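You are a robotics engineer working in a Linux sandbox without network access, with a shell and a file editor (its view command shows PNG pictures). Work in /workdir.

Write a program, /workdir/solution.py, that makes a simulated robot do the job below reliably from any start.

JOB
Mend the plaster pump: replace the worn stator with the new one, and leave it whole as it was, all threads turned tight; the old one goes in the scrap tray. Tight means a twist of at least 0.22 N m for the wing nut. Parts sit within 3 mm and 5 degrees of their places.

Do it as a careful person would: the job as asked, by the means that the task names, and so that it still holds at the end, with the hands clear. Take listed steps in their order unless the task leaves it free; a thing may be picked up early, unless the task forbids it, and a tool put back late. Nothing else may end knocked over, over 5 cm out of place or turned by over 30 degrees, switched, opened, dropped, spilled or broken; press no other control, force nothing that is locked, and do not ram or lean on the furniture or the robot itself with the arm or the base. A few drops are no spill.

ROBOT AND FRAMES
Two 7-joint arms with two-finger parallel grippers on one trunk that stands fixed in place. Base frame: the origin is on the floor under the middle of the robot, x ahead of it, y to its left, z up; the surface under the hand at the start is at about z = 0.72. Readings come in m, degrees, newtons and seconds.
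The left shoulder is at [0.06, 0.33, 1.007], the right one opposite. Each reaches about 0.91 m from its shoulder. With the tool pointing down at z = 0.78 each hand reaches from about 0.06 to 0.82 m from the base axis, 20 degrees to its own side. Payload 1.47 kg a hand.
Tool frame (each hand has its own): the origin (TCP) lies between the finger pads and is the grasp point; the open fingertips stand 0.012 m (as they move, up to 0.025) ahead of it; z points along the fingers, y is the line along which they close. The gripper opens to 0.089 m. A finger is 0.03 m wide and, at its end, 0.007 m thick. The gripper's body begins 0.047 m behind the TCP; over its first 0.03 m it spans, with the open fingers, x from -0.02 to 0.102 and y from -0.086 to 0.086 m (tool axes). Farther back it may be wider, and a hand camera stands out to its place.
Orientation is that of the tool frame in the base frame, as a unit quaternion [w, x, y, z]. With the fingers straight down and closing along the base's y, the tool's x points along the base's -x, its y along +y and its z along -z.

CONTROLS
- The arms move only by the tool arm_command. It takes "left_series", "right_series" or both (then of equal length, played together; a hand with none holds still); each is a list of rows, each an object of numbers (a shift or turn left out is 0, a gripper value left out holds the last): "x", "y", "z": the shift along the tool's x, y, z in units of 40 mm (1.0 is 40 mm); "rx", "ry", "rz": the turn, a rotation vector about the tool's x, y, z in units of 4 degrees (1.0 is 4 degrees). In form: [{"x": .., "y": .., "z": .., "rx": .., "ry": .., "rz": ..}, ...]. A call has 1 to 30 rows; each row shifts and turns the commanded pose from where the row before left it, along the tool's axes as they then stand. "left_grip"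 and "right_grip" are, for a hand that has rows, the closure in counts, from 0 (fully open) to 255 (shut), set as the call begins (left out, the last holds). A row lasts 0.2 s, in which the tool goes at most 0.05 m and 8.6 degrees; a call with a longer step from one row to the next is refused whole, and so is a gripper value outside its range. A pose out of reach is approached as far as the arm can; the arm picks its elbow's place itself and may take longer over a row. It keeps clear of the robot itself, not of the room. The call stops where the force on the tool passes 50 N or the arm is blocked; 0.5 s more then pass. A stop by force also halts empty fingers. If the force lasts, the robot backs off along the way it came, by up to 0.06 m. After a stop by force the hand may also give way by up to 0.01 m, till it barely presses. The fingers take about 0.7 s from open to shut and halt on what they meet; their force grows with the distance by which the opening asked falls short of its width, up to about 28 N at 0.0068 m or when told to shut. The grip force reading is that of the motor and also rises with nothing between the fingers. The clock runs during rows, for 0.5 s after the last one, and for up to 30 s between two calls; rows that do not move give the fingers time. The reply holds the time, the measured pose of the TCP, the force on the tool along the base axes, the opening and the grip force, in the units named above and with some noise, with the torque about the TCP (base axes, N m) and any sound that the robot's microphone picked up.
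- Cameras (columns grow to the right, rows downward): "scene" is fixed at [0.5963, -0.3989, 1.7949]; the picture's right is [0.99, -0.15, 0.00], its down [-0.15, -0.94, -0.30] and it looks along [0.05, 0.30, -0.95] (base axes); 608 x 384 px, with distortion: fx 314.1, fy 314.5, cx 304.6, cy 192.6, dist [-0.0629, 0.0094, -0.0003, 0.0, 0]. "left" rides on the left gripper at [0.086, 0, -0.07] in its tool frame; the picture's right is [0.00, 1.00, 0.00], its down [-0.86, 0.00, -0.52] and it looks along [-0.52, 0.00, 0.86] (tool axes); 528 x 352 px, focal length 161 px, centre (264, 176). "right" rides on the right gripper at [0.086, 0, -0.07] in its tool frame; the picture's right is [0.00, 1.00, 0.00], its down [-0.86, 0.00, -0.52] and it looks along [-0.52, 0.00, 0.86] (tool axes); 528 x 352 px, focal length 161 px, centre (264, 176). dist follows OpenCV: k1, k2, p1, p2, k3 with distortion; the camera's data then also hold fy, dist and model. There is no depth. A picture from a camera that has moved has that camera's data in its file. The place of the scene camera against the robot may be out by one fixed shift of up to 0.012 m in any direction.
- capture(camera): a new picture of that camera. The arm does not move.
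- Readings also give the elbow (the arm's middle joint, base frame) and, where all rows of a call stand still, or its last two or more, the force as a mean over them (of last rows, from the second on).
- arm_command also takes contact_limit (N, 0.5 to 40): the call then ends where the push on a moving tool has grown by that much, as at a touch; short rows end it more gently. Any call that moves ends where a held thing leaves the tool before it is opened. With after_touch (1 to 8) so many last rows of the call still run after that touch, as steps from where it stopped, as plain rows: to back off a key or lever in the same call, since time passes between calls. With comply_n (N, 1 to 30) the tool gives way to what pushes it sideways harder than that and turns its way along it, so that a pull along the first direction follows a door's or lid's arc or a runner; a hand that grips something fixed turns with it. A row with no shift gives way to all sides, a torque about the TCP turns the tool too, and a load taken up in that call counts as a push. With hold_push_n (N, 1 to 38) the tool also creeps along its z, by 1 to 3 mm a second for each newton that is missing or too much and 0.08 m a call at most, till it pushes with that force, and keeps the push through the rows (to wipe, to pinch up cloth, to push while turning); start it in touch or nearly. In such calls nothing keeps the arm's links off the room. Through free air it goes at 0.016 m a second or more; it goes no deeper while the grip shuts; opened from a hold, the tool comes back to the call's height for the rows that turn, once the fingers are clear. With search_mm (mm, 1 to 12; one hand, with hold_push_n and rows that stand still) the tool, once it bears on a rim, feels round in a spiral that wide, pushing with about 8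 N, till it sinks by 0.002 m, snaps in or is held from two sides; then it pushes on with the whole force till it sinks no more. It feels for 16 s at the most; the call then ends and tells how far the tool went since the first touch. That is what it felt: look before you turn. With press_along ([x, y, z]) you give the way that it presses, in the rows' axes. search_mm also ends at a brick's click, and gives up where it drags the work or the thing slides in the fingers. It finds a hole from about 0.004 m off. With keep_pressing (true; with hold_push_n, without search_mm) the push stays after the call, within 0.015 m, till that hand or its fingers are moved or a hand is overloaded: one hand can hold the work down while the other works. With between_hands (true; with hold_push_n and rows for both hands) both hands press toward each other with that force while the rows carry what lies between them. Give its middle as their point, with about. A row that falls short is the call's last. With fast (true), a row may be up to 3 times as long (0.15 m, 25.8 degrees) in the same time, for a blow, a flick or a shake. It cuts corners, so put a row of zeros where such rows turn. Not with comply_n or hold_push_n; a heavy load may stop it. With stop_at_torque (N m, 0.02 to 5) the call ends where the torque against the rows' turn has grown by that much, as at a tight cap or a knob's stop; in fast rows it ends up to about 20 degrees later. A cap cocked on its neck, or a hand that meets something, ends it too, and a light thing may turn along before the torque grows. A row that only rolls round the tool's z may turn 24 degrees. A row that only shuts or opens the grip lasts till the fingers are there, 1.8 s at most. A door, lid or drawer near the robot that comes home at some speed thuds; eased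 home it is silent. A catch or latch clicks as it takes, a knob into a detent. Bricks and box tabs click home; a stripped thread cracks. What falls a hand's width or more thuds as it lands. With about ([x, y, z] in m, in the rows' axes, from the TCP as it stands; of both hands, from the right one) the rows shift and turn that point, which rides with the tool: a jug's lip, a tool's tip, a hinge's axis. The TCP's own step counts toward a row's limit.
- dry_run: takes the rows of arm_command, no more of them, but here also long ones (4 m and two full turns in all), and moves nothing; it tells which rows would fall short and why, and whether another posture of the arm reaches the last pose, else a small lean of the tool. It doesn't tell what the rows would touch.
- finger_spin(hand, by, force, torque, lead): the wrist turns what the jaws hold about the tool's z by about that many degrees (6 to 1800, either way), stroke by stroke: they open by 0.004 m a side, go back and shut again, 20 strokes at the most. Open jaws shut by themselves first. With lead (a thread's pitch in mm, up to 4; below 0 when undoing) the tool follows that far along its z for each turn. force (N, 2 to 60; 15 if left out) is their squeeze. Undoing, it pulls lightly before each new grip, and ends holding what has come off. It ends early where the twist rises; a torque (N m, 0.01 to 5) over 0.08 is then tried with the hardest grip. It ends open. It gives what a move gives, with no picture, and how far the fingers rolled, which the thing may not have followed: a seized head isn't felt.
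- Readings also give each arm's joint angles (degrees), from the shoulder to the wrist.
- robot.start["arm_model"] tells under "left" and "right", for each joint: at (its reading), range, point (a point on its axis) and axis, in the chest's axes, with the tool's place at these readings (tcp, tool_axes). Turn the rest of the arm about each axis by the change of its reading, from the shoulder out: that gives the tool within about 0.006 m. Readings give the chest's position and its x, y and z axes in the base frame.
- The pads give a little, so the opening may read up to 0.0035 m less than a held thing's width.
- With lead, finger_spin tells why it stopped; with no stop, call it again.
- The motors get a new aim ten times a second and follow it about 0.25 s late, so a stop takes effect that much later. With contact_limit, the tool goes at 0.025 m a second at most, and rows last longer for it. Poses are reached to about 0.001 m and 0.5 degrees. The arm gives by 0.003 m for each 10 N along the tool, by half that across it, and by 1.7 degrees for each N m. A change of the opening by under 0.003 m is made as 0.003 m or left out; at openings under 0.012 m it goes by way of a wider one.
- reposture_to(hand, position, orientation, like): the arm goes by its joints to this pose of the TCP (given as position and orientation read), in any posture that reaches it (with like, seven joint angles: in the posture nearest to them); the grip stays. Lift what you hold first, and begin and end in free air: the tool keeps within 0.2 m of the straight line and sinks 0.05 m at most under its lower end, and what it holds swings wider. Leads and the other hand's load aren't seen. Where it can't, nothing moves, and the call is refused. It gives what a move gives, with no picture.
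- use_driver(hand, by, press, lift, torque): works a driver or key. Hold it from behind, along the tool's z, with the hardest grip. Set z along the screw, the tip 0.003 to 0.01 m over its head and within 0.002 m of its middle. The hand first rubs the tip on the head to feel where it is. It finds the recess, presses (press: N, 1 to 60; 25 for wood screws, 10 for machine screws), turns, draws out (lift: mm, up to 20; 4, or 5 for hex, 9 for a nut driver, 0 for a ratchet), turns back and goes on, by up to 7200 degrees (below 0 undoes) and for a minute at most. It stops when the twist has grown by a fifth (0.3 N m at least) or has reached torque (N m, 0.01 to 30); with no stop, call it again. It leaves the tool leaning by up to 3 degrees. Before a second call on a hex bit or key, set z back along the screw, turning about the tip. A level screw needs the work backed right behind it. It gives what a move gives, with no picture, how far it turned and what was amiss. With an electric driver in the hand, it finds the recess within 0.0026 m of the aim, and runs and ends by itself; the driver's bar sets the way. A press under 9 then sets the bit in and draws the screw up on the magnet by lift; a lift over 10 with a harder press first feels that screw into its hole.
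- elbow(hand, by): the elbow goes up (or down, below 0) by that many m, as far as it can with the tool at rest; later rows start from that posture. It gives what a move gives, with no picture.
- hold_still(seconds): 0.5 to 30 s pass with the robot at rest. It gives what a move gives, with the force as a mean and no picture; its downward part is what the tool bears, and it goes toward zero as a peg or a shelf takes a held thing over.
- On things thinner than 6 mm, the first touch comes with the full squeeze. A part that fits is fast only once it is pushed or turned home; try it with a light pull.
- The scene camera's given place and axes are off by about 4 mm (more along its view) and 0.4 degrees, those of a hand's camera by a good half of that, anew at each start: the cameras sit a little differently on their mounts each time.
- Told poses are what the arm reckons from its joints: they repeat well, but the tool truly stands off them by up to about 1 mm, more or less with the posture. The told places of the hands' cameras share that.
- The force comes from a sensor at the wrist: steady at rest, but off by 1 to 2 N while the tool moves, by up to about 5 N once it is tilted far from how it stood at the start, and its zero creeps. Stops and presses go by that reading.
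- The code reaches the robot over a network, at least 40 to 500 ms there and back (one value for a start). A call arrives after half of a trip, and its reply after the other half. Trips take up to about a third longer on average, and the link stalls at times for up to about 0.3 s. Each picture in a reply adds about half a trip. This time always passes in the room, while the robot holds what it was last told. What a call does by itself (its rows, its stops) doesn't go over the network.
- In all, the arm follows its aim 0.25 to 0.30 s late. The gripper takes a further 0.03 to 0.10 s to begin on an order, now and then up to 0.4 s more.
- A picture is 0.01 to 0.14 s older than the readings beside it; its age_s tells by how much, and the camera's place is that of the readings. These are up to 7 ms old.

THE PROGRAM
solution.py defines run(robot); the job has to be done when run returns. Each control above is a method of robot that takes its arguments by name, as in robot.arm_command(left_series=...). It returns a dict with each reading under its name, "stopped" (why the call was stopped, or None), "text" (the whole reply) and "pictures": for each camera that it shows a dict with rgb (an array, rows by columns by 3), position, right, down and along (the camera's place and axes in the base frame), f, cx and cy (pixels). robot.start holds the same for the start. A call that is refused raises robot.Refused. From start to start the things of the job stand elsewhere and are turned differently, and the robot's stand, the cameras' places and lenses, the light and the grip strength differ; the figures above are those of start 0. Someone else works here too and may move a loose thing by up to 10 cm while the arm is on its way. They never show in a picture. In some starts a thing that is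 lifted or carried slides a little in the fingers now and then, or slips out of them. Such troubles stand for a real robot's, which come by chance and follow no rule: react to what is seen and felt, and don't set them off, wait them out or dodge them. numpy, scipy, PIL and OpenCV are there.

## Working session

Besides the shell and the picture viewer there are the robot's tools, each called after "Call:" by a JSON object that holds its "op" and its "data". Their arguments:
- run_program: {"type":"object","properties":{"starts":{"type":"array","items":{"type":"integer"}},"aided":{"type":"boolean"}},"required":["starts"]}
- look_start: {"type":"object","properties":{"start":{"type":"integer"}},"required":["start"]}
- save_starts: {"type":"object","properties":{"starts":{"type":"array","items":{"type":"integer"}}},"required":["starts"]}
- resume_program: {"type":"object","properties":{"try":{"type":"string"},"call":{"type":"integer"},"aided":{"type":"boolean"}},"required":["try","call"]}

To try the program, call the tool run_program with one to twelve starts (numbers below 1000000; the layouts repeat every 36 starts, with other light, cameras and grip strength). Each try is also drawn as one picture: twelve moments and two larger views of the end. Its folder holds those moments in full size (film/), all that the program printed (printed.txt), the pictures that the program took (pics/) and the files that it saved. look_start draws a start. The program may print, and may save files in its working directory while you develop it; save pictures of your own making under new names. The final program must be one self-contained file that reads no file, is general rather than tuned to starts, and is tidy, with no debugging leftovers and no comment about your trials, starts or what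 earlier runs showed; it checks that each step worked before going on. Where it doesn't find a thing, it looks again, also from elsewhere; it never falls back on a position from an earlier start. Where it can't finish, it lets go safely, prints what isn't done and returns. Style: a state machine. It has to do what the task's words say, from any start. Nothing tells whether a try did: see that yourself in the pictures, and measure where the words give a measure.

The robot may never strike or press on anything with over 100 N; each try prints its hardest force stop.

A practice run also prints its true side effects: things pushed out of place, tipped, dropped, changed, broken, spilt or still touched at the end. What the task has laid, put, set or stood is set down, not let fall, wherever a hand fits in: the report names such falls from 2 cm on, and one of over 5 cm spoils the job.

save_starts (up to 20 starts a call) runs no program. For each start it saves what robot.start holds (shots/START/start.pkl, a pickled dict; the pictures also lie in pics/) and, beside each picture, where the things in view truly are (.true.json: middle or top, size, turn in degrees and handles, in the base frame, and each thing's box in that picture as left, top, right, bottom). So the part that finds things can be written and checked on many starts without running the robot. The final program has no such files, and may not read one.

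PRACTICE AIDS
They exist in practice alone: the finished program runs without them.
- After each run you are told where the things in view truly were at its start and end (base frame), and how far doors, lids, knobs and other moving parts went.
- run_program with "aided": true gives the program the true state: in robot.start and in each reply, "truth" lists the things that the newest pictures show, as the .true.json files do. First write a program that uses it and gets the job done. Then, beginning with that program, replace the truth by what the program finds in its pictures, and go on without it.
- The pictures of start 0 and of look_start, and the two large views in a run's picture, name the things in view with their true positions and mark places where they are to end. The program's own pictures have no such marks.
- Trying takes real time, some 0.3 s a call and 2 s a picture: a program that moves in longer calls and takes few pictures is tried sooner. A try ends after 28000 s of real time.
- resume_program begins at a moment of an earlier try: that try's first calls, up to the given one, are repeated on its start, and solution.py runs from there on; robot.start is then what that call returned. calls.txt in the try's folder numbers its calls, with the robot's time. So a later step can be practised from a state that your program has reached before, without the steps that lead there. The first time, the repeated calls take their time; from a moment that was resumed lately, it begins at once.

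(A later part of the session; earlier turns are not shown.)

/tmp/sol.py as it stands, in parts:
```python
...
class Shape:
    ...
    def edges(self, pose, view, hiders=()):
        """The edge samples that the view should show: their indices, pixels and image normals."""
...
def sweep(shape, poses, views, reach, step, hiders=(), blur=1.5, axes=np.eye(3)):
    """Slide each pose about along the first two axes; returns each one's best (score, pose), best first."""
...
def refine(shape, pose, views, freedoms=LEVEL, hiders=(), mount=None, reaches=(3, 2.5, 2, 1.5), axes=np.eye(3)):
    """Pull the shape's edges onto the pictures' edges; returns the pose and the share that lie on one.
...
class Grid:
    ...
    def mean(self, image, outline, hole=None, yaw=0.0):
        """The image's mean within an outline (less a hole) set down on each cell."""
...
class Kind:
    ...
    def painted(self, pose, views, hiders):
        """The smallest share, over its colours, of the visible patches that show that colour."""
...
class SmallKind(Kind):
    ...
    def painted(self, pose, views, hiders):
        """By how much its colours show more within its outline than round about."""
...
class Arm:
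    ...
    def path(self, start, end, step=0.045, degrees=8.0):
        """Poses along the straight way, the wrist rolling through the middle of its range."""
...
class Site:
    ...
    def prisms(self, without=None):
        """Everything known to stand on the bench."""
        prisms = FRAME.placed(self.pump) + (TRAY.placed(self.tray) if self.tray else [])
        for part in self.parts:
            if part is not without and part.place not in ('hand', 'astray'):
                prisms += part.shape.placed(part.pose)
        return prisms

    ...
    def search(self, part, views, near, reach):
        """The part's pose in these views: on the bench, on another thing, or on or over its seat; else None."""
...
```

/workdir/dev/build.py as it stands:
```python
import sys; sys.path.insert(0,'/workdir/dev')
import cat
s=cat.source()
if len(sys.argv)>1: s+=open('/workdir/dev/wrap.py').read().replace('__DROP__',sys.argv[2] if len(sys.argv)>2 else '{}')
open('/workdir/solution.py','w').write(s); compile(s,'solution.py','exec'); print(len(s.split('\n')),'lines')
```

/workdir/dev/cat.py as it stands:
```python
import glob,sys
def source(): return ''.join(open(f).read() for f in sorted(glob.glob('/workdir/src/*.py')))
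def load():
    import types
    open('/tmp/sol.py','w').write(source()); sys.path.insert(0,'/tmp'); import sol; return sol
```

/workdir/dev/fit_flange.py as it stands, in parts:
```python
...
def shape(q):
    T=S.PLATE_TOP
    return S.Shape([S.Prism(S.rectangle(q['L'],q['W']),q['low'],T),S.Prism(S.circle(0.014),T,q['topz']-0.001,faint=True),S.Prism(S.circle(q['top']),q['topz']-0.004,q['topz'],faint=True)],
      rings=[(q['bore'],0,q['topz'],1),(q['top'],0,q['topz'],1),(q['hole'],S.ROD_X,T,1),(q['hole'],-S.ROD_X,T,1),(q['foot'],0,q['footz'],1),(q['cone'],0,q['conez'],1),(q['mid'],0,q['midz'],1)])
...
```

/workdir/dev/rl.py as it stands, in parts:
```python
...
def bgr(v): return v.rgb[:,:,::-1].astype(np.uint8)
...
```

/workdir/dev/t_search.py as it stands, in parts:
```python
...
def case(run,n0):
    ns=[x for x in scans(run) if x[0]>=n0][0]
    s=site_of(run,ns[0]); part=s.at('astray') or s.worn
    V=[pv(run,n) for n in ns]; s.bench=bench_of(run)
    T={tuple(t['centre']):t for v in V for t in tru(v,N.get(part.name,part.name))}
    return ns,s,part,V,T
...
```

```bash
cd /workdir; cat dev/t_search.py dev/rl.py dev/lg.sh dev/wrap.py dev/sub.py; ls runs | grep 027
```

```text
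import sys; sys.path.insert(0,'/workdir/dev')
from rl import *
N={'flange':'outlet flange'}
def case(run,n0):
    ns=[x for x in scans(run) if x[0]>=n0][0]
    s=site_of(run,ns[0]); part=s.at('astray') or s.worn
    V=[pv(run,n) for n in ns]; s.bench=bench_of(run)
    T={tuple(t['centre']):t for v in V for t in tru(v,N.get(part.name,part.name))}
    return ns,s,part,V,T
def one(run,n0,show=None):
    ns,s,part,V,T=case(run,n0); k=part.kind
    near=np.mean([v.camera.p for v in V],0); t0=time.time(); old=s.tray; before=[q.place for q in s.parts]; s.check_loose(V,near,0.2); mv=s.tray is not old; lost=[q.name for q,b in zip(s.parts,before) if q.place!=b]; lost and print("   lost",lost)
    p=s.search(part,V,near,0.3); pr=s.prisms(part); res='none'; dt=time.time()-t0
    if p:
        m=S.refine(k.shape,p,V,S.FREE,pr,reaches=(1.5,))[1]; s2=S.sweep(k.shape,[p],V,0,0.0015,pr,blur=0.7)[0][0]
        res='%s m%.2f s%.2f p%.2f tilt%.0f err%.0f'%(p(k.shape.middle).round(3),m,s2,k.painted(p,V,pr),np.degrees(np.arccos(np.clip(p.R[2,2],-1,1))),1e3*min([np.linalg.norm(p(k.shape.middle)-c) for c in T]+[9]))
    print(run,ns[0],part.name,near[:2].round(2),[(t['centre'],t['tilt']) for t in T.values()],'->',res,'tray moved %.0f'%(1e3*S.apart(old.p,s.tray.p)) if mv else '','%.0fs'%dt,[('%.2f'%w,round(q[2]-0.72,3).item(),int(1e3*min(S.apart(q,c) for c in list(T)+[(9,9)]))) for w,q in []] if '-v' in sys.argv else '',flush=True)
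    if show is not None:
        for v in V:
            if p: show.append(draw(v,[(k.shape,p)],hiders=pr,size=260,pad=25))
            elif T: show.append(draw(v,[(k.shape,S.Pose(np.array(list(T)[0])-k.shape.middle))],size=260,pad=35,hiders=k.shape.placed(S.Pose(np.array(list(T)[0])-k.shape.middle+(0,0,0.02)))))
    return p
if __name__=='__main__':
    ims=[]
    for a in [a for a in sys.argv[1:] if ':' in a]:
        r,n=a.split(':'); one(r if '_' in r else '019_start'+r,int(n),ims)
    cv2.imwrite('/tmp/a.png',grid(ims,6))
import sys; sys.path.insert(0,'/workdir/dev')
from t_fit import *
def pv(run,n,mount=True):
    r=pickle.load(open(f'/workdir/runs/{run}/p{n:03d}.pkl','rb')); c,p=list(r['pictures'].items())[0]; p=dict(p,rgb=cv2.imdecode(p['rgb'],1))
    op=r['opening']+(0.012 if 'measure' in r['who'] else 0)
    v=S.View(p,None if c=='scene' else op,r['mount'] if mount and c!='scene' else None); v.truth=r['truth']; v.who=r['who']; return v
def bgr(v): return v.rgb[:,:,::-1].astype(np.uint8)
def tru(v,name): return [t for t in v.truth if t['name']==name]
def site_of(run,n):
    r=pickle.load(open(f'/workdir/runs/{run}/p{n:03d}.pkl','rb'))['site']
    class A: pass
    s=S.Site(A(),S.Pose(*r['pump'])); s.tray=r['tray'] and S.Pose(*r['tray'])
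    for part,(pl,p,R,ih) in zip(s.parts,r['parts']):
        part.place=pl; part.pose=S.Pose(p,R); part.in_hand=ih and S.Pose(*ih)
    return s
import glob
def pics(run):
    out=[]
    for f in sorted(glob.glob(f'/workdir/runs/{run}/p[0-9]*.pkl')): out.append((int(f.split('/')[-1][1:-4]),pickle.load(open(f,'rb'))['who']))
    return sorted(out)
_B={}
def bench_of(run):
    if run not in _B:
        P=pics(run); ns=[n for n,w in P if w.startswith(('find_pump','survey'))][-6:]; nxt=[n for n,w in P if n>ns[-1]][0]
        s=site_of(run,nxt); s0=S.Site(s.arm,s.pump); s0.tray=s.tray; s0.new.pose,s0.new.place=s.new.pose,s.new.place
        m=pickle.load(open(f'/workdir/runs/{run}/p{nxt:03d}.pkl','rb'))['mount']; V=[pv(run,n) for n in ns]
        for v in V: v.remount(m)
        _B[run]=S.Bench(V,s.pump.p,s0.prisms(),s0.new.shape.placed(s0.new.pose)+[q for n in s0.nuts for q in S.Shape([S.Prism(S.circle(0.02),0,0.023)]).placed(n.seat)])
    return _B[run]
def scans(run):
    ns=[n for n,w in pics(run) if 'scan' in w]; return [ns[i:i+3] for i in range(0,len(ns)-2,3)]
#!/bin/bash
# lg.sh run from to
awk -v a=$2 -v b=$3 '/^[0-9]/{n=$1} n>=a&&n<=b' /workdir/runs/$1/log.txt | sed -E 's/stopped in row ([0-9]+) \([a-z]+ hand\): (.{25}).*/STOP\1 \2/; s/hover_over/ho/; s/close_in/ci/; s/travel/tr/; s/, /,/g' | if [ -z "$4" ]; then sed 's/J \[[^]]*\]//'; else cat; fi | cut -c1-230


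# ======== development wrapper ========
import pickle as _pk, time as _time, traceback as _tb, sys as _sys
_real_run = run
DROP = __DROP__; MAXDROP = 2
class _Spy:
    def __init__(s, r):
        s.r = r; s.start = r.start; s.Refused = r.Refused; s.n = 0; s.log = open('log.txt', 'w'); s.pics = 0; s.clock = 0; s.dropped = set(); s.recs = []
    def _who(s):
        f = _sys._getframe(2); names = []
        while f:
            if f.f_code.co_name not in ('run', '_command', 'follow', '<module>', 'call', 'move'): names.append(f.f_code.co_name)
            if f.f_code.co_name == 'run': break
            f = f.f_back
        return '/'.join(names[::-1])
    def inject(s, name, k, who):
        site = s.job.site
        if not DROP or name != 'arm_command' or not who.endswith('travel') or not site or not site.at('hand') or 'stand_up' in who: return
        key = [x for x in k if x.endswith('_series')][0]; rows = k[key]; part = site.at('hand'); tag = (id(part), site.worn.place == 'tray')
        if len(rows) < 9 or tag in s.dropped or len(s.dropped) >= MAXDROP: return
        rng = np.random.default_rng(int(abs(site.pump.p[0]) * 1e7) % 100000 + s.n)
        if rng.random() > DROP.get(part.name, 0): return
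        s.dropped.add(tag); cut = int(rng.integers(2, len(rows) - 2)); g = key[:-6] + 'grip'
        amp = float(rng.choice([0.2, 1.0])); wob = dict(ry=amp * float(rng.uniform(-2, 2)), rx=amp * float(rng.uniform(-1, 1)))
        s.r.arm_command(**{key: rows[:cut] + [wob]})
        s.r.arm_command(**{key: rows[cut:cut + 2], g: 0 if s.opening > 0.03 else 150})
        s.r.arm_command(**{key: [dict(z=-0.3, ry=-wob['ry'], rx=-wob['rx'])]})
        rep = s.r.arm_command(**{key: [{}] * 2, g: 255}); rep = dict(rep, stopped='INJECTED DROP'); print('inject', part.name, cut, len(rows))
        return rep
    def __getattr__(s, name):
        def call(**k):
            s.n += 1; who = s._who()
            rep = s.inject(name, k, who) or getattr(s.r, name)(**k)
            if name == 'capture':
                s.pics += 1
                pic = {c: dict(p, rgb=cv2.imencode('.png', np.asarray(p['rgb']))[1]) for c, p in rep['pictures'].items()}
                _pk.dump({'pictures': pic, 'truth': rep.get('truth'), 'who': who, 'opening': s.opening, 'site': s.job.site and dict(pump=(s.job.site.pump.p, s.job.site.pump.R), tray=s.job.site.tray and (s.job.site.tray.p, s.job.site.tray.R), parts=[(p.place, p.pose.p, p.pose.R, p.in_hand and (p.in_hand.p, p.in_hand.R)) for p in s.job.site.parts]), 'mount': s.job.arms.get(k['camera'], s.job.arms['left']).mount.copy()}, open('p%03d.pkl' % s.n, 'wb'))
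                print(s.n, who, 'PIC', file=s.log)
            else:
                h = k.get('hand') or ('left' if 'left_series' in k else 'right')
                if h + '_position' in rep:
                    s.clock = rep['clock']; s.opening = rep[h + '_opening']
                    w, x, y, z = rep[h + '_orientation']; P = Pose(rep[h + '_position'], Rotation.from_quat([x, y, z, w]).as_matrix())
                    ex = [l for l in rep['text'].split('\n') if l and not l.startswith(('clock', 'left_', 'right_', 'chest', 'stopped')) and 'allow a turn' not in l]
                    print(s.n, 't%.0f' % s.clock, who, 'r%d' % len(k.get(h + '_series', [])), rep[h + '_position'], 'h%.1f l%.0f' % (wrap(heading_of(P)), P.lean), 'F', rep[h + '_ft_force'], 'T%.2f' % rep[h + '_torque'][2], 'o%.4f' % s.opening,
                          'J', [round(j) for j in rep[h + '_joint angles']], (rep.get('stopped') or '')[:170], ex or '', file=s.log)
                    s.recs.append((s.n, s.clock, who, P.p, P.R, s.opening, rep.get('truth')))
            T = {}
            for t in rep.get('truth') or []:
                if t['name'] in ('wing nut', 'outlet flange', 'worn stator', 'new stator', 'worm scrap'): T.setdefault(t['name'][:5], []).append((t.get('centre') or t.get('top'), t.get('yaw'), t.get('tilt')))
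            ch = {k2: v for k2, v in T.items() if s.T.get(k2) != v}; s.T.update(T)
            if ch: print('      #', ch, file=s.log)
            s.log.flush()
            return rep
        return call
def run(robot):
    spy = _Spy(robot); spy.T = {}; spy.opening = 0.0888; t0 = _time.time()
    _pk.dump(robot.start, open('start.pkl', 'wb'))
    job = spy.job = Job(spy)
    import builtins
    real_bg = Site.best_grasp; shifted = []
    def bg(site, part):
        rng = np.random.default_rng(int(abs(site.pump.p[0]) * 1e7) % 100000 + spy.n)
        if part.place == 'bench' and not shifted and rng.random() < DROP.get('shift', 0):
            a = rng.uniform(0, 6.28); d = rng.uniform(0.02, 0.1); shifted.append(1)
            part.pose = part.pose.shifted(np.array([np.cos(a) * d, np.sin(a) * d, 0])); print('inject shift', part.name, round(d, 3))
        return real_bg(site, part)
    Site.best_grasp = bg
    def say(*a):
        builtins.print('[%d t%.0f]' % (spy.n, spy.clock), *a); builtins.print('!!!', *a, file=spy.log)
    globals()['print'] = lambda *a, **k: builtins.print(*a, **k) if k else say(*a)
    try:
        job.run()
    except Exception:
        builtins.print(_tb.format_exc()[-900:])
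    _pk.dump(spy.recs, open('recs.pkl', 'wb'))
    builtins.print('calls', spy.n, 'pics', spy.pics, 'clock', spy.clock, 'real %.0f' % (_time.time() - t0))
def sub(f,a,b):
    f='/workdir/src/'+f
    s=open(f).read(); assert s.count(a)==1,(f,a,s.count(a)); open(f,'w').write(s.replace(a,b))
027_start124
027_start125
027_start126
027_start127
027_start128
027_start129
027_start130
027_start131
027_start132
027_start133
027_start134
027_start135
```

```bash
cd /workdir; dev/lg.sh 027_start129 170 215 | cut -c1-230
```

```text
170 t481 fit_flange/fit/pick/ci r13 [0.5556,0.4879,0.7445] h-25.8 l15 F [-0.6,0.5,0.6] T0.00 o0.0855   
171 t483 fit_flange/fit/pick/take/jaws/pause r2 [0.5555,0.4884,0.745] h-25.9 l15 F [-0.8,0.7,1.2] T0.01 o0.0620   
      # {'outle': [([0.561,0.486,0.747],-26.0,0)]}
172 t485 fit_flange/fit/pick/feel r7 [0.5558,0.4881,0.7747] h-25.8 l15 F [-0.9,0.9,-1.9] T0.00 o0.0620   
      # {'outle': [([0.562,0.486,0.777],-25.0,0)]}
173 t486 fit_flange/fit/pick/pause r2 [0.5556,0.4882,0.7747] h-25.8 l15 F [-1.0,0.7,-1.9] T0.00 o0.0620   
      # {'outle': [([0.561,0.486,0.777],-25.0,0)]}
174 fit_flange/fit/over_seat/measure_load/look PIC
!!! inject flange 12 16
175 t495 fit_flange/fit/over_seat/tr r16 [0.6106,0.2646,0.9359] h0.3 l15 F [-0.7,0.5,0.7] T0.02 o0.0000  INJECTED DROP 
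      # {'outle': [([0.618,0.447,0.744],-115.0,111)]}
!!! fit_flange: the part slipped out of the fingers
176 t497 recover/release/jaws/pause r2 [0.6106,0.2646,0.9359] h0.3 l15 F [-0.7,0.5,0.8] T0.02 o0.0241   
177 t498 recover/back_off r2 [0.6192,0.264,0.9694] h0.3 l15 F [-0.9,0.7,0.8] T0.02 o0.0241   
178 t503 look_for_part/find/scan/tr r20 [0.6169,0.264,0.9701] h113.2 l0 F [-0.5,0.2,0.6] T0.00 o0.0241   
179 t505 look_for_part/find/scan/jaws/pause r2 [0.6168,0.2639,0.9701] h113.2 l0 F [-0.4,0.1,0.9] T0.00 o0.0888   
180 look_for_part/find/scan/look PIC
181 t508 look_for_part/find/scan/roll r6 [0.6169,0.2637,0.97] h-6.8 l0 F [-0.7,0.6,0.3] T0.00 o0.0888   
182 look_for_part/find/scan/look PIC
183 t511 look_for_part/find/scan/roll r6 [0.6169,0.264,0.9706] h-127.0 l0 F [-0.7,0.4,0.6] T0.00 o0.0888   
184 look_for_part/find/scan/look PIC
185 t544 look_for_part/find/scan/tr r9 [0.5941,0.4573,0.9707] h-106.6 l0 F [-0.5,0.3,0.6] T-0.01 o0.0888   
186 t546 look_for_part/find/scan/jaws/pause r2 [0.5941,0.4571,0.9707] h-106.6 l0 F [-0.5,0.3,0.6] T0.00 o0.0888   
187 look_for_part/find/scan/look PIC
188 t548 look_for_part/find/scan/roll r6 [0.594,0.4564,0.9706] h13.4 l0 F [-0.9,0.1,0.7] T0.01 o0.0888   
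189 look_for_part/find/scan/look PIC
190 t551 look_for_part/find/scan/roll r6 [0.5941,0.4572,0.9704] h133.6 l0 F [-0.4,1.1,0.9] T0.00 o0.0888   
191 look_for_part/find/scan/look PIC
192 t587 fit_flange/fit/pick/ci/tr r21 [0.5709,0.2575,1.0101] h2.1 l0 F [-0.4,0.6,0.9] T0.01 o0.0888   
193 fit_flange/fit/pick/ci/look PIC
!!! fit_flange: the flange is not where it was
194 t589 recover/back_off r1 [0.571,0.2577,1.0102] h2.1 l0 F [-0.4,0.5,0.8] T0.01 o0.0888   
195 t594 look_for_part/find/scan/tr r18 [0.5707,0.2574,0.9698] h112.0 l0 F [-0.5,0.7,0.9] T0.01 o0.0888   
196 t595 look_for_part/find/scan/jaws/pause r2 [0.5708,0.2574,0.9702] h111.9 l0 F [-0.5,0.7,1.0] T0.02 o0.0888   
197 look_for_part/find/scan/look PIC
198 t598 look_for_part/find/scan/roll r6 [0.5712,0.2581,0.9703] h-8.0 l0 F [0.0,0.5,0.7] T0.00 o0.0888   
199 look_for_part/find/scan/look PIC
200 t601 look_for_part/find/scan/roll r6 [0.5707,0.258,0.9703] h-128.3 l0 F [-0.6,0.7,1.2] T0.00 o0.0888   
201 look_for_part/find/scan/look PIC
202 t634 look_for_part/find/scan/tr r9 [0.5936,0.4572,0.9703] h-106.7 l0 F [-0.7,0.6,0.9] T0.00 o0.0888   
203 t636 look_for_part/find/scan/jaws/pause r2 [0.5936,0.4571,0.9703] h-106.7 l0 F [-0.8,0.5,1.0] T0.00 o0.0888   
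204 look_for_part/find/scan/look PIC
205 t638 look_for_part/find/scan/roll r6 [0.5936,0.4575,0.9702] h13.7 l0 F [-0.8,1.0,1.5] T0.01 o0.0888   
206 look_for_part/find/scan/look PIC
207 t641 look_for_part/find/scan/roll r6 [0.5944,0.457,0.9702] h133.8 l0 F [0.0,0.2,0.5] T0.00 o0.0888   
208 look_for_part/find/scan/look PIC
209 t678 fit_flange/fit/pick/ci/tr r24 [0.5993,0.2576,1.0091] h-2.6 l15 F [-0.6,0.1,0.8] T0.01 o0.0888   
210 fit_flange/fit/pick/ci/look PIC
!!! fit_flange: the flange is not where it was
211 t680 recover/back_off r1 [0.5992,0.2577,1.0092] h-2.5 l15 F [-0.7,0.0,0.8] T0.01 o0.0888   
212 t685 look_for_part/find/scan/tr r21 [0.6094,0.2578,0.9705] h112.4 l0 F [-0.6,0.6,1.0] T0.02 o0.0888   
213 t686 look_for_part/find/scan/jaws/pause r2 [0.6092,0.2575,0.9704] h112.4 l0 F [-0.7,0.3,0.8] T0.01 o0.0888   
214 look_for_part/find/scan/look PIC
215 t689 look_for_part/find/scan/roll r6 [0.6098,0.2571,0.9708] h-7.8 l0 F [-0.8,0.6,1.0] T0.01 o0.0888   
```

```bash
cd /workdir/dev; python3 build.py dev >/dev/null; cat > t_dbg.py <<'E'
import sys; sys.path.insert(0,'/workdir/dev')
from t_search import *
def dbg(run,n,reach=0.1):
    ns,s,part,V,T=case(run,n); k=part.kind; pr=s.prisms(part)
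    near=np.mean([v.camera.p for v in V],0); print(ns,part.name,T.keys(),near)
    old=k.settle
    def settle(poses,views,reach,hiders,freedoms=S.LEVEL,axes=np.eye(3),blur=1.5,trust=0.0):
        r=old(poses,views,reach,hiders,freedoms,axes,blur,trust)
        if r:
            p=r[1]; m=S.refine(k.shape,p,V,S.FREE,pr,reaches=(1.5,))[1]; s2=S.sweep(k.shape,[p],V,0,0.0015,pr,blur=0.7)[0][0]
            print('  fit %.2f'%r[0],p(k.shape.middle).round(3),'tilt %.0f yaw %.0f m%.2f s%.2f p%.2f'%(np.degrees(np.arccos(np.clip(p.R[2,2],-1,1))),p.yaw,m,s2,k.painted(p,V,pr)),'edges',[len(k.shape.edges(p,v,pr)[0]) for v in V],'of',len(k.shape.points),'n',len(poses))
        return r
    k.settle=settle; of=k.fits
    def fits(views,spot,ways,hiders):
        print(' spot',spot.round(3)); r=of(views,spot,ways,hiders); print('   kept',len(r)); return r
    k.fits=fits
    p=s.search(part,V,near,reach); print('->',p and p(k.shape.middle))
    del k.settle,k.fits
    ims=[cv2.resize(bgr(v),None,fx=1.3,fy=1.3) for v in V]
    cv2.imwrite('/tmp/a.png',np.vstack(ims))
if __name__=='__main__':
    r,n=sys.argv[1].split(':'); dbg(r,int(n),float(sys.argv[2]) if len(sys.argv)>2 else 0.1)
E
export OMP_NUM_THREADS=1; python3 t_dbg.py 027_start129:180 0.3; python3 t_dbg.py 027_start129:187
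```

```text
[180, 182, 184] flange dict_keys([(0.618, 0.447, 0.744)]) [0.61610296 0.26349548 1.04278835]
 spot [0.608 0.455 0.72 ]
  fit 0.31 [0.617 0.447 0.745] tilt 111 yaw 65 m0.84 s0.43 p1.00 edges [132, 273, 219] of 632 n 10
   kept 1
 spot [0.612 0.511 0.72 ]
   kept 0
 spot [0.604 0.399 0.72 ]
  fit 0.24 [0.615 0.444 0.744] tilt 111 yaw 66 m0.81 s0.39 p1.00 edges [139, 273, 224] of 632 n 1
  fit 0.31 [0.617 0.446 0.745] tilt 111 yaw 65 m0.85 s0.43 p1.00 edges [132, 273, 219] of 632 n 10
   kept 2
 spot [0.556 0.431 0.72 ]
   kept 0
 spot [0.656 0.423 0.72 ]
  fit 0.31 [0.617 0.446 0.745] tilt 111 yaw 65 m0.85 s0.43 p1.00 edges [132, 273, 219] of 632 n 1
  fit 0.31 [0.616 0.446 0.745] tilt 111 yaw 65 m0.85 s0.43 p1.00 edges [133, 273, 219] of 632 n 10
   kept 2
 spot [0.66  0.479 0.72 ]
  fit 0.31 [0.617 0.446 0.745] tilt 111 yaw 65 m0.85 s0.43 p1.00 edges [132, 273, 219] of 632 n 1
  fit 0.31 [0.616 0.446 0.745] tilt 111 yaw 65 m0.85 s0.43 p1.00 edges [133, 273, 219] of 632 n 10
   kept 2
-> [0.61650791 0.44643363 0.74461322]
[187, 189, 191] flange dict_keys([(0.618, 0.447, 0.744)]) [0.59363978 0.45653358 1.04292261]
 spot [0.614 0.449 0.72 ]
   kept 0
 spot [0.638 0.501 0.72 ]
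   kept 0
 spot [0.59  0.397 0.72 ]
   kept 0
 spot [0.67  0.453 0.72 ]
   kept 0
 spot [0.646 0.401 0.72 ]
   kept 0
 spot [0.618 0.3   0.743]
   kept 0
  fit 0.20 [0.607 0.253 0.952] tilt 1 yaw -1 m0.66 s0.44 p1.00 edges [0, 74, 0] of 632 n 15
  fit 0.24 [0.571 0.238 0.945] tilt 0 yaw 1 m0.73 s0.43 p1.00 edges [0, 107, 0] of 632 n 15
-> [0.57094372 0.23787855 0.94464517]
```

View /tmp/a.png

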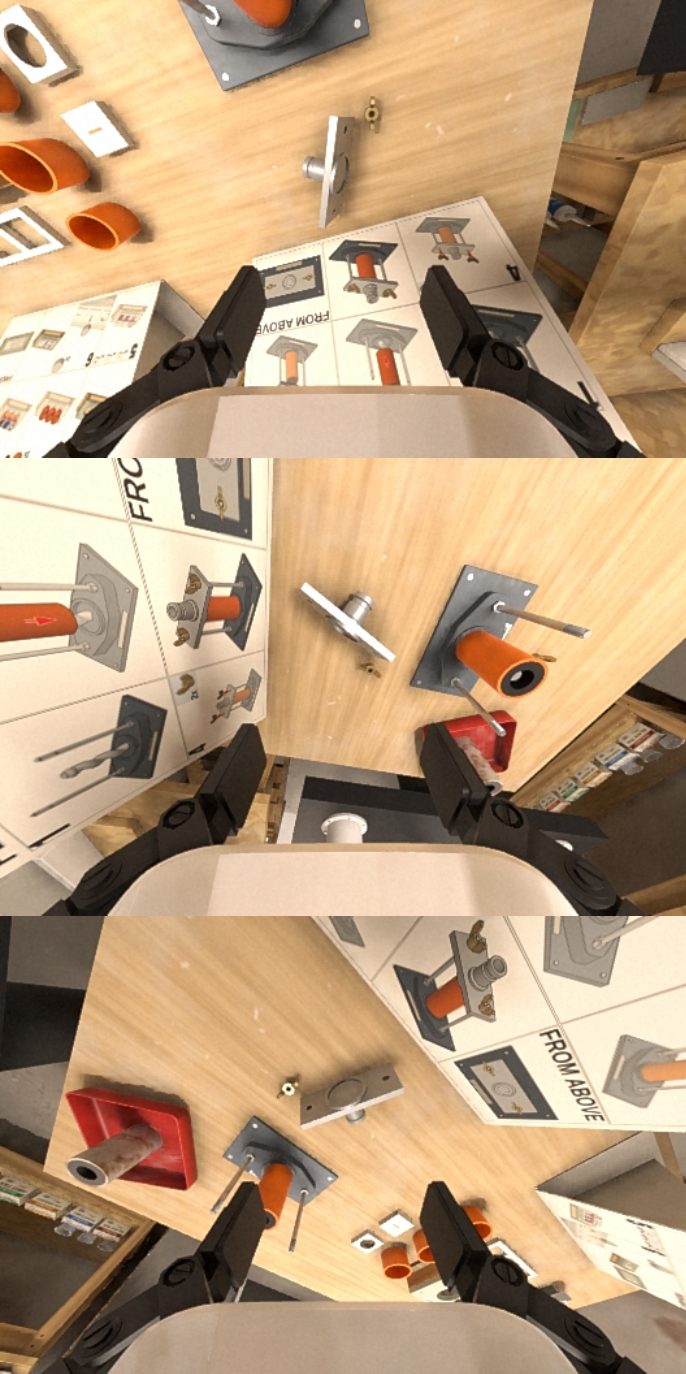

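```bash
cd /workdir/dev; cat > /tmp/t.py <<'E'
import sys; sys.path.insert(0,'/workdir/dev')
from t_search import *
ns,s,part,V,T=case('027_start129',180); k=part.kind; p=s.search(part,V,np.array([0.616,0.263,0.72]),0.3)
for n in (180,187):
    ns,s,part,V,T=case('027_start129',n); pr=s.prisms(part)
    q,m=S.refine(k.shape,p,V,S.FREE,pr); print(m,S.sweep(k.shape,[q],V,0,0.0015,pr,blur=0.7)[0][0],k.painted(q,V,pr),[k.painted(q,[v],pr) for v in V])
E
OMP_NUM_THREADS=1 python3 /tmp/t.py; cat t_margin.py; cat t_conf.py
```

```text
0.8525641025641025 0.4334530522083739 1.0 [1.0, 1.0, 1.0]
0.8598130841121495 0.45844497295036674 0.0 [1.0, 1.0, np.float64(0.0)]
import sys; sys.path.insert(0,'/workdir/dev')
from t_search import *
import collections, os
R=collections.defaultdict(list); rng=np.random.default_rng(0)
runs=[r for r in sorted(os.listdir('/workdir/runs')) if r[:3] in sys.argv[1:]]
for run in runs:
    try: SC=scans(run)
    except Exception: continue
    for ns in SC[::2][:5]+SC[-1:]:
        try: s=site_of(run,ns[0]); V=[pv(run,n) for n in ns]
        except Exception as e: continue
        if np.ptp([v.camera.p for v in V],axis=0).max()>0.2: continue
        near=np.mean([v.camera.p for v in V],0)
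        for part in (s.flange,s.worn,s.new):
            if part.place not in ('bench','tray') or S.apart(part.middle,near)>0.3: continue
            T=[t for v in V for t in tru(v,N.get(part.name,part.name))]
            if not T or np.linalg.norm(part.middle-T[0]['centre'])>0.004: continue
            k=part.kind; pr=s.prisms(part)
            p,m=S.refine(k.shape,part.pose,V,S.LEVEL,pr,reaches=(3,2.5,2,1.5)); sc=S.sweep(k.shape,[p],V,0,0.002,pr,blur=0.7)[0][0]
            R[part.name].append((round(sc,2),round(m,2),round(k.painted(p,V,pr),2),run,ns[0]))
            for _ in range(3):
                a=rng.uniform(0,6.28); d=rng.uniform(0.03,0.25); q=part.pose.shifted(np.array([np.cos(a)*d,np.sin(a)*d,0]))
                q=S.sweep(k.shape,[q.turned(q.p,S.UP,y) for y in range(0,180,30)],V,0.012,0.004,pr,2.5)[0][1]
                p,m=S.refine(k.shape,q,V,S.FREE,pr,reaches=(5,4,3,2.5,2,1.5)); sc=S.sweep(k.shape,[p],V,0,0.002,pr,blur=0.7)[0][0]
                if S.apart(p.p,part.pose.p)>0.02 and m>0.6: R['false '+part.name].append((-round(sc,2),round(m,2),round(k.painted(p,V,pr),2)))
for k,v in R.items(): print(k,len(v),[tuple(float(x) if not isinstance(x,(str,int)) else x for x in t) for t in sorted(v)[:7]])
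import sys; sys.path.insert(0,'/workdir/dev')
from rl import *
N={'flange':'outlet flange'}
ims=[]
for a in sys.argv[1:]:
    run,n=a.split(':'); n=int(n); s=site_of(run,n); v=pv(run,n); part=s.at('astray'); k=part.kind; pr=s.prisms(part)
    T=[t for t in tru(v,N.get(part.name,part.name))]; T=min(T,key=lambda t:np.linalg.norm(np.array(t['centre'])-part.middle),default=None)
    p=k.confirm([v],part.pose,pr)
    q,m=S.refine(k.shape,part.pose,[v],S.LEVEL,pr)
    print(a,part.name,'belief',part.middle.round(3),'yaw %.0f tilt %.0f'%(part.pose.yaw,np.degrees(np.arccos(np.clip(part.pose.R[2,2],-1,1)))),'truth',T and (T['centre'],T['yaw'],T['tilt']),'->',p and (p(k.shape.middle).round(3),round(p.yaw)),'m%.2f s%.2f p%.2f'%(m,S.sweep(k.shape,[q],[v],0,0.0015,pr,blur=0.7)[0][0],k.painted(q,[v],pr)))
    ims.append(draw(v,[(k.shape,p or part.pose)],hiders=pr,size=300,pad=25))
    ims.append(draw(v,[(k.shape,p or part.pose)],hiders=[S.Prism(S.circle(0.05),-0.0,0.05,S.Pose(v.camera.p+0.1*(part.middle-v.camera.p)-(0,0,0.025)))],size=300,pad=25))
cv2.imwrite('/tmp/a.png',grid(ims,6))
```

```bash
cd /workdir; grep -n '!!!' runs/027_start135/log.txt | head -30; grep -n '!!!' runs/027_start132/log.txt | head -40; dev/lg.sh 027_start135 20 110 | grep -v 'PIC\|scan/roll\|pause' | cut -c1-200
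```

```text
122:!!! inject wing nut 10 26
125:!!! unscrew_nut: the part slipped out of the fingers
137:!!! stand_up: the wing nut is not where it was
193:!!! stand_up: the wing nut is not where it was
273:!!! stand_up: the wing nut is not where it was
334:!!! stand_up: the wing nut lies where the hand cannot get at it
335:!!! not done: worn stator in the tray, new stator fitted, nuts tight
63:!!! inject wing nut 11 25
66:!!! unscrew_nut: the part slipped out of the fingers
100:!!! stand_up: the wing nut is not where it was
162:!!! stand_up: the wing nut is not where it was
173:!!! stand_up: the wing nut is not where it was
241:!!! stand_up: the part slipped out of the fingers
252:!!! stand_up: the arm does not get there
259:!!! stand_up: the wing nut is not where it was
270:!!! stand_up: the wing nut is not where it was
333:!!! stand_up: the wing nut is not where it was
351:!!! stand_up: the wing nut is not where it was
469:!!! unscrew_nut: the part slipped out of the fingers
490:!!! inject flange 7 16
493:!!! lift_flange: the part slipped out of the fingers
623:!!! start_nut: the part slipped out of the fingers
893:!!! nut tightened to 0.35 N m
906:!!! nut tightened to 0.48 N m
918:!!! nut tightened to 0.38 N m
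929:!!! nut tightened to 0.51 N m
942:!!! the pump is mended
20 t40 unscrew_nut/ci r12 [0.5066,0.3667,0.8933] h0.8 l0 F [-0.3,-0.1,0.1] T0.00 o0.0288   
21 t44 unscrew_nut/screw/roll r17 [0.5071,0.365,0.894] h104.8 l0 F [-0.1,-3.4,0.1] T-0.03 o0.0045   
      # {'wing ': [([0.507,0.365,0.868],105.0,0),([0.623,0.365,0.867],0.0,0)]}
22 t48 unscrew_nut/screw/roll r11 [0.5069,0.3662,0.8939] h-75.2 l0 F [-0.8,0.3,0.3] T-0.01 o0.0504   
23 t51 unscrew_nut/screw/roll r11 [0.5071,0.3647,0.8944] h104.8 l0 F [-0.2,-3.7,-0.1] T-0.03 o0.0045   
      # {'wing ': [([0.507,0.365,0.868],-75.0,0),([0.623,0.365,0.867],0.0,0)]}
24 t54 unscrew_nut/screw/roll r11 [0.507,0.3663,0.8945] h-75.3 l0 F [0.3,0.0,0.2] T0.00 o0.0504   
25 t58 unscrew_nut/screw/roll r11 [0.5072,0.3644,0.8954] h104.8 l0 F [0.1,-3.5,0.1] T-0.04 o0.0045   
      # {'wing ': [([0.507,0.365,0.869],105.0,0),([0.623,0.365,0.867],0.0,0)]}
26 t61 unscrew_nut/screw/roll r11 [0.5074,0.3661,0.8957] h-75.5 l0 F [0.1,-0.1,0.2] T0.00 o0.0504   
27 t64 unscrew_nut/screw/roll r11 [0.5071,0.3645,0.8962] h104.7 l0 F [-0.1,-3.7,-0.5] T-0.03 o0.0045   
      # {'wing ': [([0.507,0.365,0.87],-76.0,0),([0.623,0.365,0.867],0.0,0)]}
28 t68 unscrew_nut/screw/roll r11 [0.5071,0.3661,0.8963] h-75.5 l0 F [-0.8,0.0,-0.2] T0.00 o0.0504   
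      # {'wing ': [([0.507,0.365,0.87],-75.0,0),([0.623,0.365,0.867],0.0,0)]}
29 t71 unscrew_nut/screw/roll r11 [0.5071,0.3648,0.8969] h104.7 l0 F [0.1,-4.1,-0.1] T-0.03 o0.0045   
      # {'wing ': [([0.507,0.365,0.87],104.0,0),([0.623,0.365,0.867],0.0,0)]}
30 t75 unscrew_nut/screw/roll r11 [0.5064,0.366,0.8968] h-75.2 l0 F [-0.4,0.0,-0.6] T0.00 o0.0504   
      # {'wing ': [([0.507,0.365,0.87],105.0,0),([0.623,0.365,0.867],0.0,0)]}
31 t78 unscrew_nut/screw/roll r11 [0.507,0.3649,0.8974] h105.0 l0 F [0.4,-2.7,-0.2] T-0.03 o0.0045   
      # {'wing ': [([0.507,0.365,0.871],-75.0,0),([0.623,0.365,0.867],0.0,0)]}
32 t82 unscrew_nut/screw/roll r11 [0.5068,0.3666,0.8975] h-75.6 l0 F [-0.1,-0.1,0.2] T-0.01 o0.0504   
33 t85 unscrew_nut/screw/roll r11 [0.5073,0.3643,0.8981] h104.8 l0 F [-0.4,-3.1,0.1] T-0.03 o0.0045   
      # {'wing ': [([0.507,0.365,0.872],105.0,0),([0.623,0.365,0.867],0.0,0)]}
34 t88 unscrew_nut/screw/roll r11 [0.507,0.3665,0.8978] h-75.2 l0 F [-0.3,-0.2,-0.1] T0.00 o0.0504   
35 t92 unscrew_nut/screw/roll r11 [0.5072,0.3644,0.8984] h105.0 l0 F [0.0,-4.0,-0.2] T-0.04 o0.0045   
      # {'wing ': [([0.507,0.365,0.872],-75.0,0),([0.623,0.365,0.867],0.0,0)]}
36 t95 unscrew_nut/screw/roll r11 [0.5066,0.3657,0.8986] h-75.6 l0 F [-0.4,0.4,-0.2] T0.00 o0.0509   
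37 t98 unscrew_nut/screw/roll r11 [0.5072,0.365,0.8992] h105.0 l0 F [0.2,-2.3,-0.4] T-0.03 o0.0045   
      # {'wing ': [([0.507,0.365,0.873],105.0,0),([0.623,0.365,0.867],0.0,0)]}
38 t102 unscrew_nut/screw/roll r11 [0.507,0.3662,0.8992] h-75.6 l0 F [-0.2,0.3,0.2] T-0.01 o0.0512   
39 t106 unscrew_nut/screw/roll r11 [0.5071,0.3645,0.8999] h104.8 l0 F [-0.2,-3.6,-0.3] T-0.04 o0.0045   
      # {'wing ': [([0.507,0.365,0.873],-75.0,0),([0.623,0.365,0.867],0.0,0)]}
40 t109 unscrew_nut/screw/roll r11 [0.5069,0.3656,0.8998] h-75.4 l0 F [0.1,0.0,-0.3] T-0.01 o0.0509   
41 t112 unscrew_nut/screw/roll r11 [0.507,0.3649,0.9005] h104.8 l0 F [-0.1,-2.3,-0.1] T-0.04 o0.0045   
      # {'wing ': [([0.507,0.365,0.874],105.0,0),([0.623,0.365,0.867],0.0,0)]}
42 t116 unscrew_nut/screw/roll r11 [0.5072,0.3658,0.9003] h-75.3 l0 F [0.0,0.1,-0.2] T0.01 o0.0504   
43 t119 unscrew_nut/screw/roll r11 [0.5069,0.365,0.9009] h105.1 l0 F [-0.1,-2.6,-0.3] T-0.04 o0.0045   
      # {'wing ': [([0.507,0.365,0.875],-75.0,0),([0.623,0.365,0.867],0.0,0)]}
44 t122 unscrew_nut/screw/roll r11 [0.5065,0.3663,0.901] h-75.2 l0 F [-0.3,0.2,0.0] T0.00 o0.0504   
45 t126 unscrew_nut/screw/roll r11 [0.5071,0.3649,0.9017] h105.2 l0 F [0.1,-2.9,-0.2] T-0.01 o0.0045   
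      # {'wing ': [([0.507,0.365,0.875],105.0,0),([0.623,0.365,0.867],0.0,0)]}
46 t128 unscrew_nut/tug/feel r7 [0.5069,0.3664,0.9137] h105.0 l0 F [-0.4,-0.1,-0.4] T0.00 o0.0045   
      # {'wing ': [([0.507,0.367,0.887],105.0,0),([0.623,0.365,0.867],0.0,0)]}
47 t136 unscrew_nut/park/put_down/tr r30 [0.565,0.2433,0.8037] h-59.2 l0 F [-0.4,-0.2,-0.1] T0.00 o0.0045   
      # {'wing ': [([0.565,0.242,0.777],-59.0,0),([0.623,0.365,0.867],0.0,0)]}
48 t137 unscrew_nut/park/put_down/align r1 [0.5646,0.243,0.7879] h-59.3 l0 F [-0.2,0.1,-0.1] T0.00 o0.0045   
      # {'wing ': [([0.565,0.242,0.762],-59.0,0),([0.623,0.365,0.867],0.0,0)]}
49 t138 unscrew_nut/park/put_down/align r1 [0.5647,0.243,0.7883] h-59.3 l0 F [-0.5,0.0,0.1] T-0.01 o0.0045   
50 t142 unscrew_nut/park/put_down/feel r28 [0.5648,0.2432,0.7577] h-59.3 l0 F [-0.1,0.0,0.3] T0.00 o0.0045  STOP18 the force on the tool cha
      # {'wing ': [([0.565,0.242,0.732],-59.0,0),([0.623,0.365,0.867],0.0,0)]}
      # {'wing ': [([0.565,0.242,0.731],-59.0,0),([0.623,0.365,0.867],0.0,0)]}
52 t146 unscrew_nut/park/put_down/let_go/back_off r4 [0.564,0.2431,0.8181] h-59.3 l0 F [0.1,0.0,-0.3] T0.00 o0.0288   
53 t149 unscrew_nut/ci/tr r15 [0.6213,0.367,0.9544] h0.5 l0 F [-0.3,-0.6,-0.1] T0.00 o0.0288   
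54 t150 unscrew_nut/ci/tr/align r1 [0.6212,0.3669,0.9545] h0.5 l0 F [-0.1,-0.7,0.1] T-0.01 o0.0288   
55 t151 unscrew_nut/ci/tr/align r1 [0.6234,0.3667,0.9535] h0.5 l0 F [-0.5,-0.1,0.2] T0.00 o0.0288   
57 t156 unscrew_nut/ci r12 [0.6228,0.3669,0.8933] h0.5 l0 F [-0.2,-0.3,0.0] T0.00 o0.0288   
58 t160 unscrew_nut/screw/roll r16 [0.623,0.3656,0.8939] h103.5 l0 F [0.2,-3.7,-0.1] T-0.03 o0.0045   
      # {'wing ': [([0.565,0.242,0.731],-59.0,0),([0.623,0.365,0.868],103.0,0)]}
59 t164 unscrew_nut/screw/roll r11 [0.6226,0.3672,0.8937] h-76.4 l0 F [0.2,-0.3,-0.2] T0.00 o0.0509   
60 t167 unscrew_nut/screw/roll r11 [0.6232,0.3642,0.8943] h103.6 l0 F [0.5,-3.4,0.0] T-0.03 o0.0045   
      # {'wing ': [([0.565,0.242,0.731],-59.0,0),([0.623,0.365,0.868],-76.0,0)]}
61 t171 unscrew_nut/screw/roll r11 [0.623,0.3671,0.8943] h-76.4 l0 F [-0.2,-0.6,0.1] T0.00 o0.0504   
62 t174 unscrew_nut/screw/roll r11 [0.6233,0.3641,0.8949] h103.9 l0 F [-0.9,-2.8,0.1] T-0.03 o0.0045   
      # {'wing ': [([0.565,0.242,0.731],-59.0,0),([0.623,0.365,0.869],104.0,0)]}
63 t177 unscrew_nut/screw/roll r11 [0.6228,0.3668,0.8951] h-76.4 l0 F [-0.6,0.1,0.1] T-0.01 o0.0504   
64 t181 unscrew_nut/screw/roll r11 [0.6232,0.3645,0.896] h104.0 l0 F [0.3,-3.5,-0.1] T-0.03 o0.0045   
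      # {'wing ': [([0.565,0.242,0.731],-59.0,0),([0.623,0.365,0.87],-76.0,0)]}
65 t184 unscrew_nut/screw/roll r11 [0.6236,0.3669,0.8962] h-76.4 l0 F [-0.2,-0.2,-0.2] T0.00 o0.0504   
66 t188 unscrew_nut/screw/roll r11 [0.6232,0.3642,0.8966] h103.6 l0 F [-0.1,-3.8,-0.2] T-0.02 o0.0045   
      # {'wing ': [([0.565,0.242,0.731],-59.0,0),([0.623,0.365,0.87],103.0,0)]}
67 t191 unscrew_nut/screw/roll r11 [0.6234,0.3668,0.8963] h-76.5 l0 F [-0.1,-0.4,-0.1] T0.01 o0.0499   
      # {'wing ': [([0.565,0.242,0.731],-59.0,0),([0.623,0.365,0.87],104.0,0)]}
68 t195 unscrew_nut/screw/roll r11 [0.6233,0.3642,0.897] h103.6 l0 F [0.4,-4.1,0.0] T-0.04 o0.0045   
      # {'wing ': [([0.565,0.242,0.731],-59.0,0),([0.623,0.365,0.871],-77.0,0)]}
69 t198 unscrew_nut/screw/roll r11 [0.623,0.3672,0.8971] h-76.5 l0 F [-0.2,0.2,-0.2] T0.00 o0.0504   
      # {'wing ': [([0.565,0.242,0.731],-59.0,0),([0.623,0.365,0.871],-76.0,0)]}
70 t202 unscrew_nut/screw/roll r11 [0.6234,0.3639,0.8977] h103.6 l0 F [0.6,-3.2,-0.3] T-0.04 o0.0045   
      # {'wing ': [([0.565,0.242,0.731],-59.0,0),([0.623,0.365,0.872],104.0,0)]}
71 t206 unscrew_nut/screw/roll r11 [0.6232,0.367,0.8974] h-76.4 l0 F [0.2,0.1,0.1] T0.01 o0.0509   
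72 t209 unscrew_nut/screw/roll r11 [0.6233,0.3642,0.8978] h103.8 l0 F [0.4,-4.3,-0.2] T-0.03 o0.0045   
      # {'wing ': [([0.565,0.242,0.731],-59.0,0),([0.623,0.365,0.872],-76.0,0)]}
73 t213 unscrew_nut/screw/roll r11 [0.623,0.3673,0.8981] h-76.5 l0 F [-0.1,-0.5,0.2] T0.00 o0.0499   
74 t216 unscrew_nut/screw/roll r11 [0.6233,0.364,0.8988] h103.6 l0 F [0.3,-3.4,0.0] T-0.03 o0.0045   
      # {'wing ': [([0.565,0.242,0.731],-59.0,0),([0.623,0.365,0.873],104.0,0)]}
75 t220 unscrew_nut/screw/roll r11 [0.6231,0.3667,0.899] h-76.4 l0 F [-0.1,-0.2,0.7] T0.00 o0.0509   
76 t223 unscrew_nut/screw/roll r11 [0.6232,0.3646,0.8994] h103.6 l0 F [0.5,-4.6,-0.2] T-0.04 o0.0045   
      # {'wing ': [([0.565,0.242,0.731],-59.0,0),([0.623,0.365,0.873],-77.0,0)]}
77 t227 unscrew_nut/screw/roll r11 [0.6229,0.3671,0.8994] h-76.4 l0 F [0.0,-0.2,0.4] T0.00 o0.0509   
      # {'wing ': [([0.565,0.242,0.731],-59.0,0),([0.623,0.365,0.873],-76.0,0)]}
78 t230 unscrew_nut/screw/roll r11 [0.6234,0.3635,0.9001] h103.5 l0 F [-0.2,-3.9,-0.3] T-0.04 o0.0045   
      # {'wing ': [([0.565,0.242,0.731],-59.0,0),([0.623,0.365,0.874],103.0,0)]}
79 t234 unscrew_nut/screw/roll r11 [0.6234,0.3672,0.8999] h-76.4 l0 F [-0.3,0.0,0.2] T0.00 o0.0509   
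80 t237 unscrew_nut/screw/roll r11 [0.6235,0.3641,0.9003] h103.8 l0 F [0.0,-3.8,-0.3] T-0.04 o0.0045   
      # {'wing ': [([0.565,0.242,0.731],-59.0,0),([0.623,0.365,0.875],-76.0,0)]}
81 t241 unscrew_nut/screw/roll r11 [0.6226,0.3674,0.9001] h-76.4 l0 F [-0.2,0.2,0.1] T0.00 o0.0504   
82 t244 unscrew_nut/screw/roll r11 [0.6234,0.3641,0.901] h103.8 l0 F [-1.0,-3.9,0.2] T0.01 o0.0045   
      # {'wing ': [([0.565,0.242,0.731],-59.0,0),([0.623,0.365,0.875],104.0,0)]}
83 t246 unscrew_nut/tug/feel r7 [0.6233,0.3667,0.9137] h103.9 l0 F [-0.3,-0.4,-0.3] T-0.01 o0.0045   
      # {'wing ': [([0.565,0.242,0.731],-59.0,0),([0.623,0.368,0.888],104.0,0)]}
!!! inject wing nut 10 26
84 t254 unscrew_nut/park/put_down/tr r26 [0.6449,0.3023,0.9557] h33.0 l1 F [0.2,-0.4,-0.1] T-0.01 o0.0000  INJECTED DROP 
      # {'wing ': [([0.565,0.242,0.731],-59.0,0),([0.641,0.315,0.739],50.0,0)]}
!!! unscrew_nut: the part slipped out of the fingers
86 t257 recover/back_off r1 [0.6445,0.3025,0.97] h33.0 l1 F [0.2,-0.5,-0.3] T-0.01 o0.0240   
87 t261 look_for_part/find/scan/tr r15 [0.647,0.3041,0.9701] h117.6 l0 F [-0.1,-0.1,0.1] T-0.01 o0.0240   
94 t302 stand_up/pick/ci/tr r19 [0.6475,0.3116,0.8056] h-41.8 l15 F [-0.5,0.9,-0.5] T0.01 o0.0888   
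!!! stand_up: the wing nut is not where it was
96 t303 recover/back_off r2 [0.6551,0.3042,0.8439] h-41.8 l15 F [-0.3,0.3,-0.5] T-0.01 o0.0888   
97 t308 look_for_part/find/scan/tr r18 [0.6388,0.3177,0.9703] h-121.1 l1 F [-0.6,0.4,0.1] T-0.01 o0.0888   
104 t343 look_for_part/find/scan/tr r9 [0.4693,0.3939,0.9695] h129.0 l0 F [-0.1,0.2,0.3] T-0.01 o0.0888   
```

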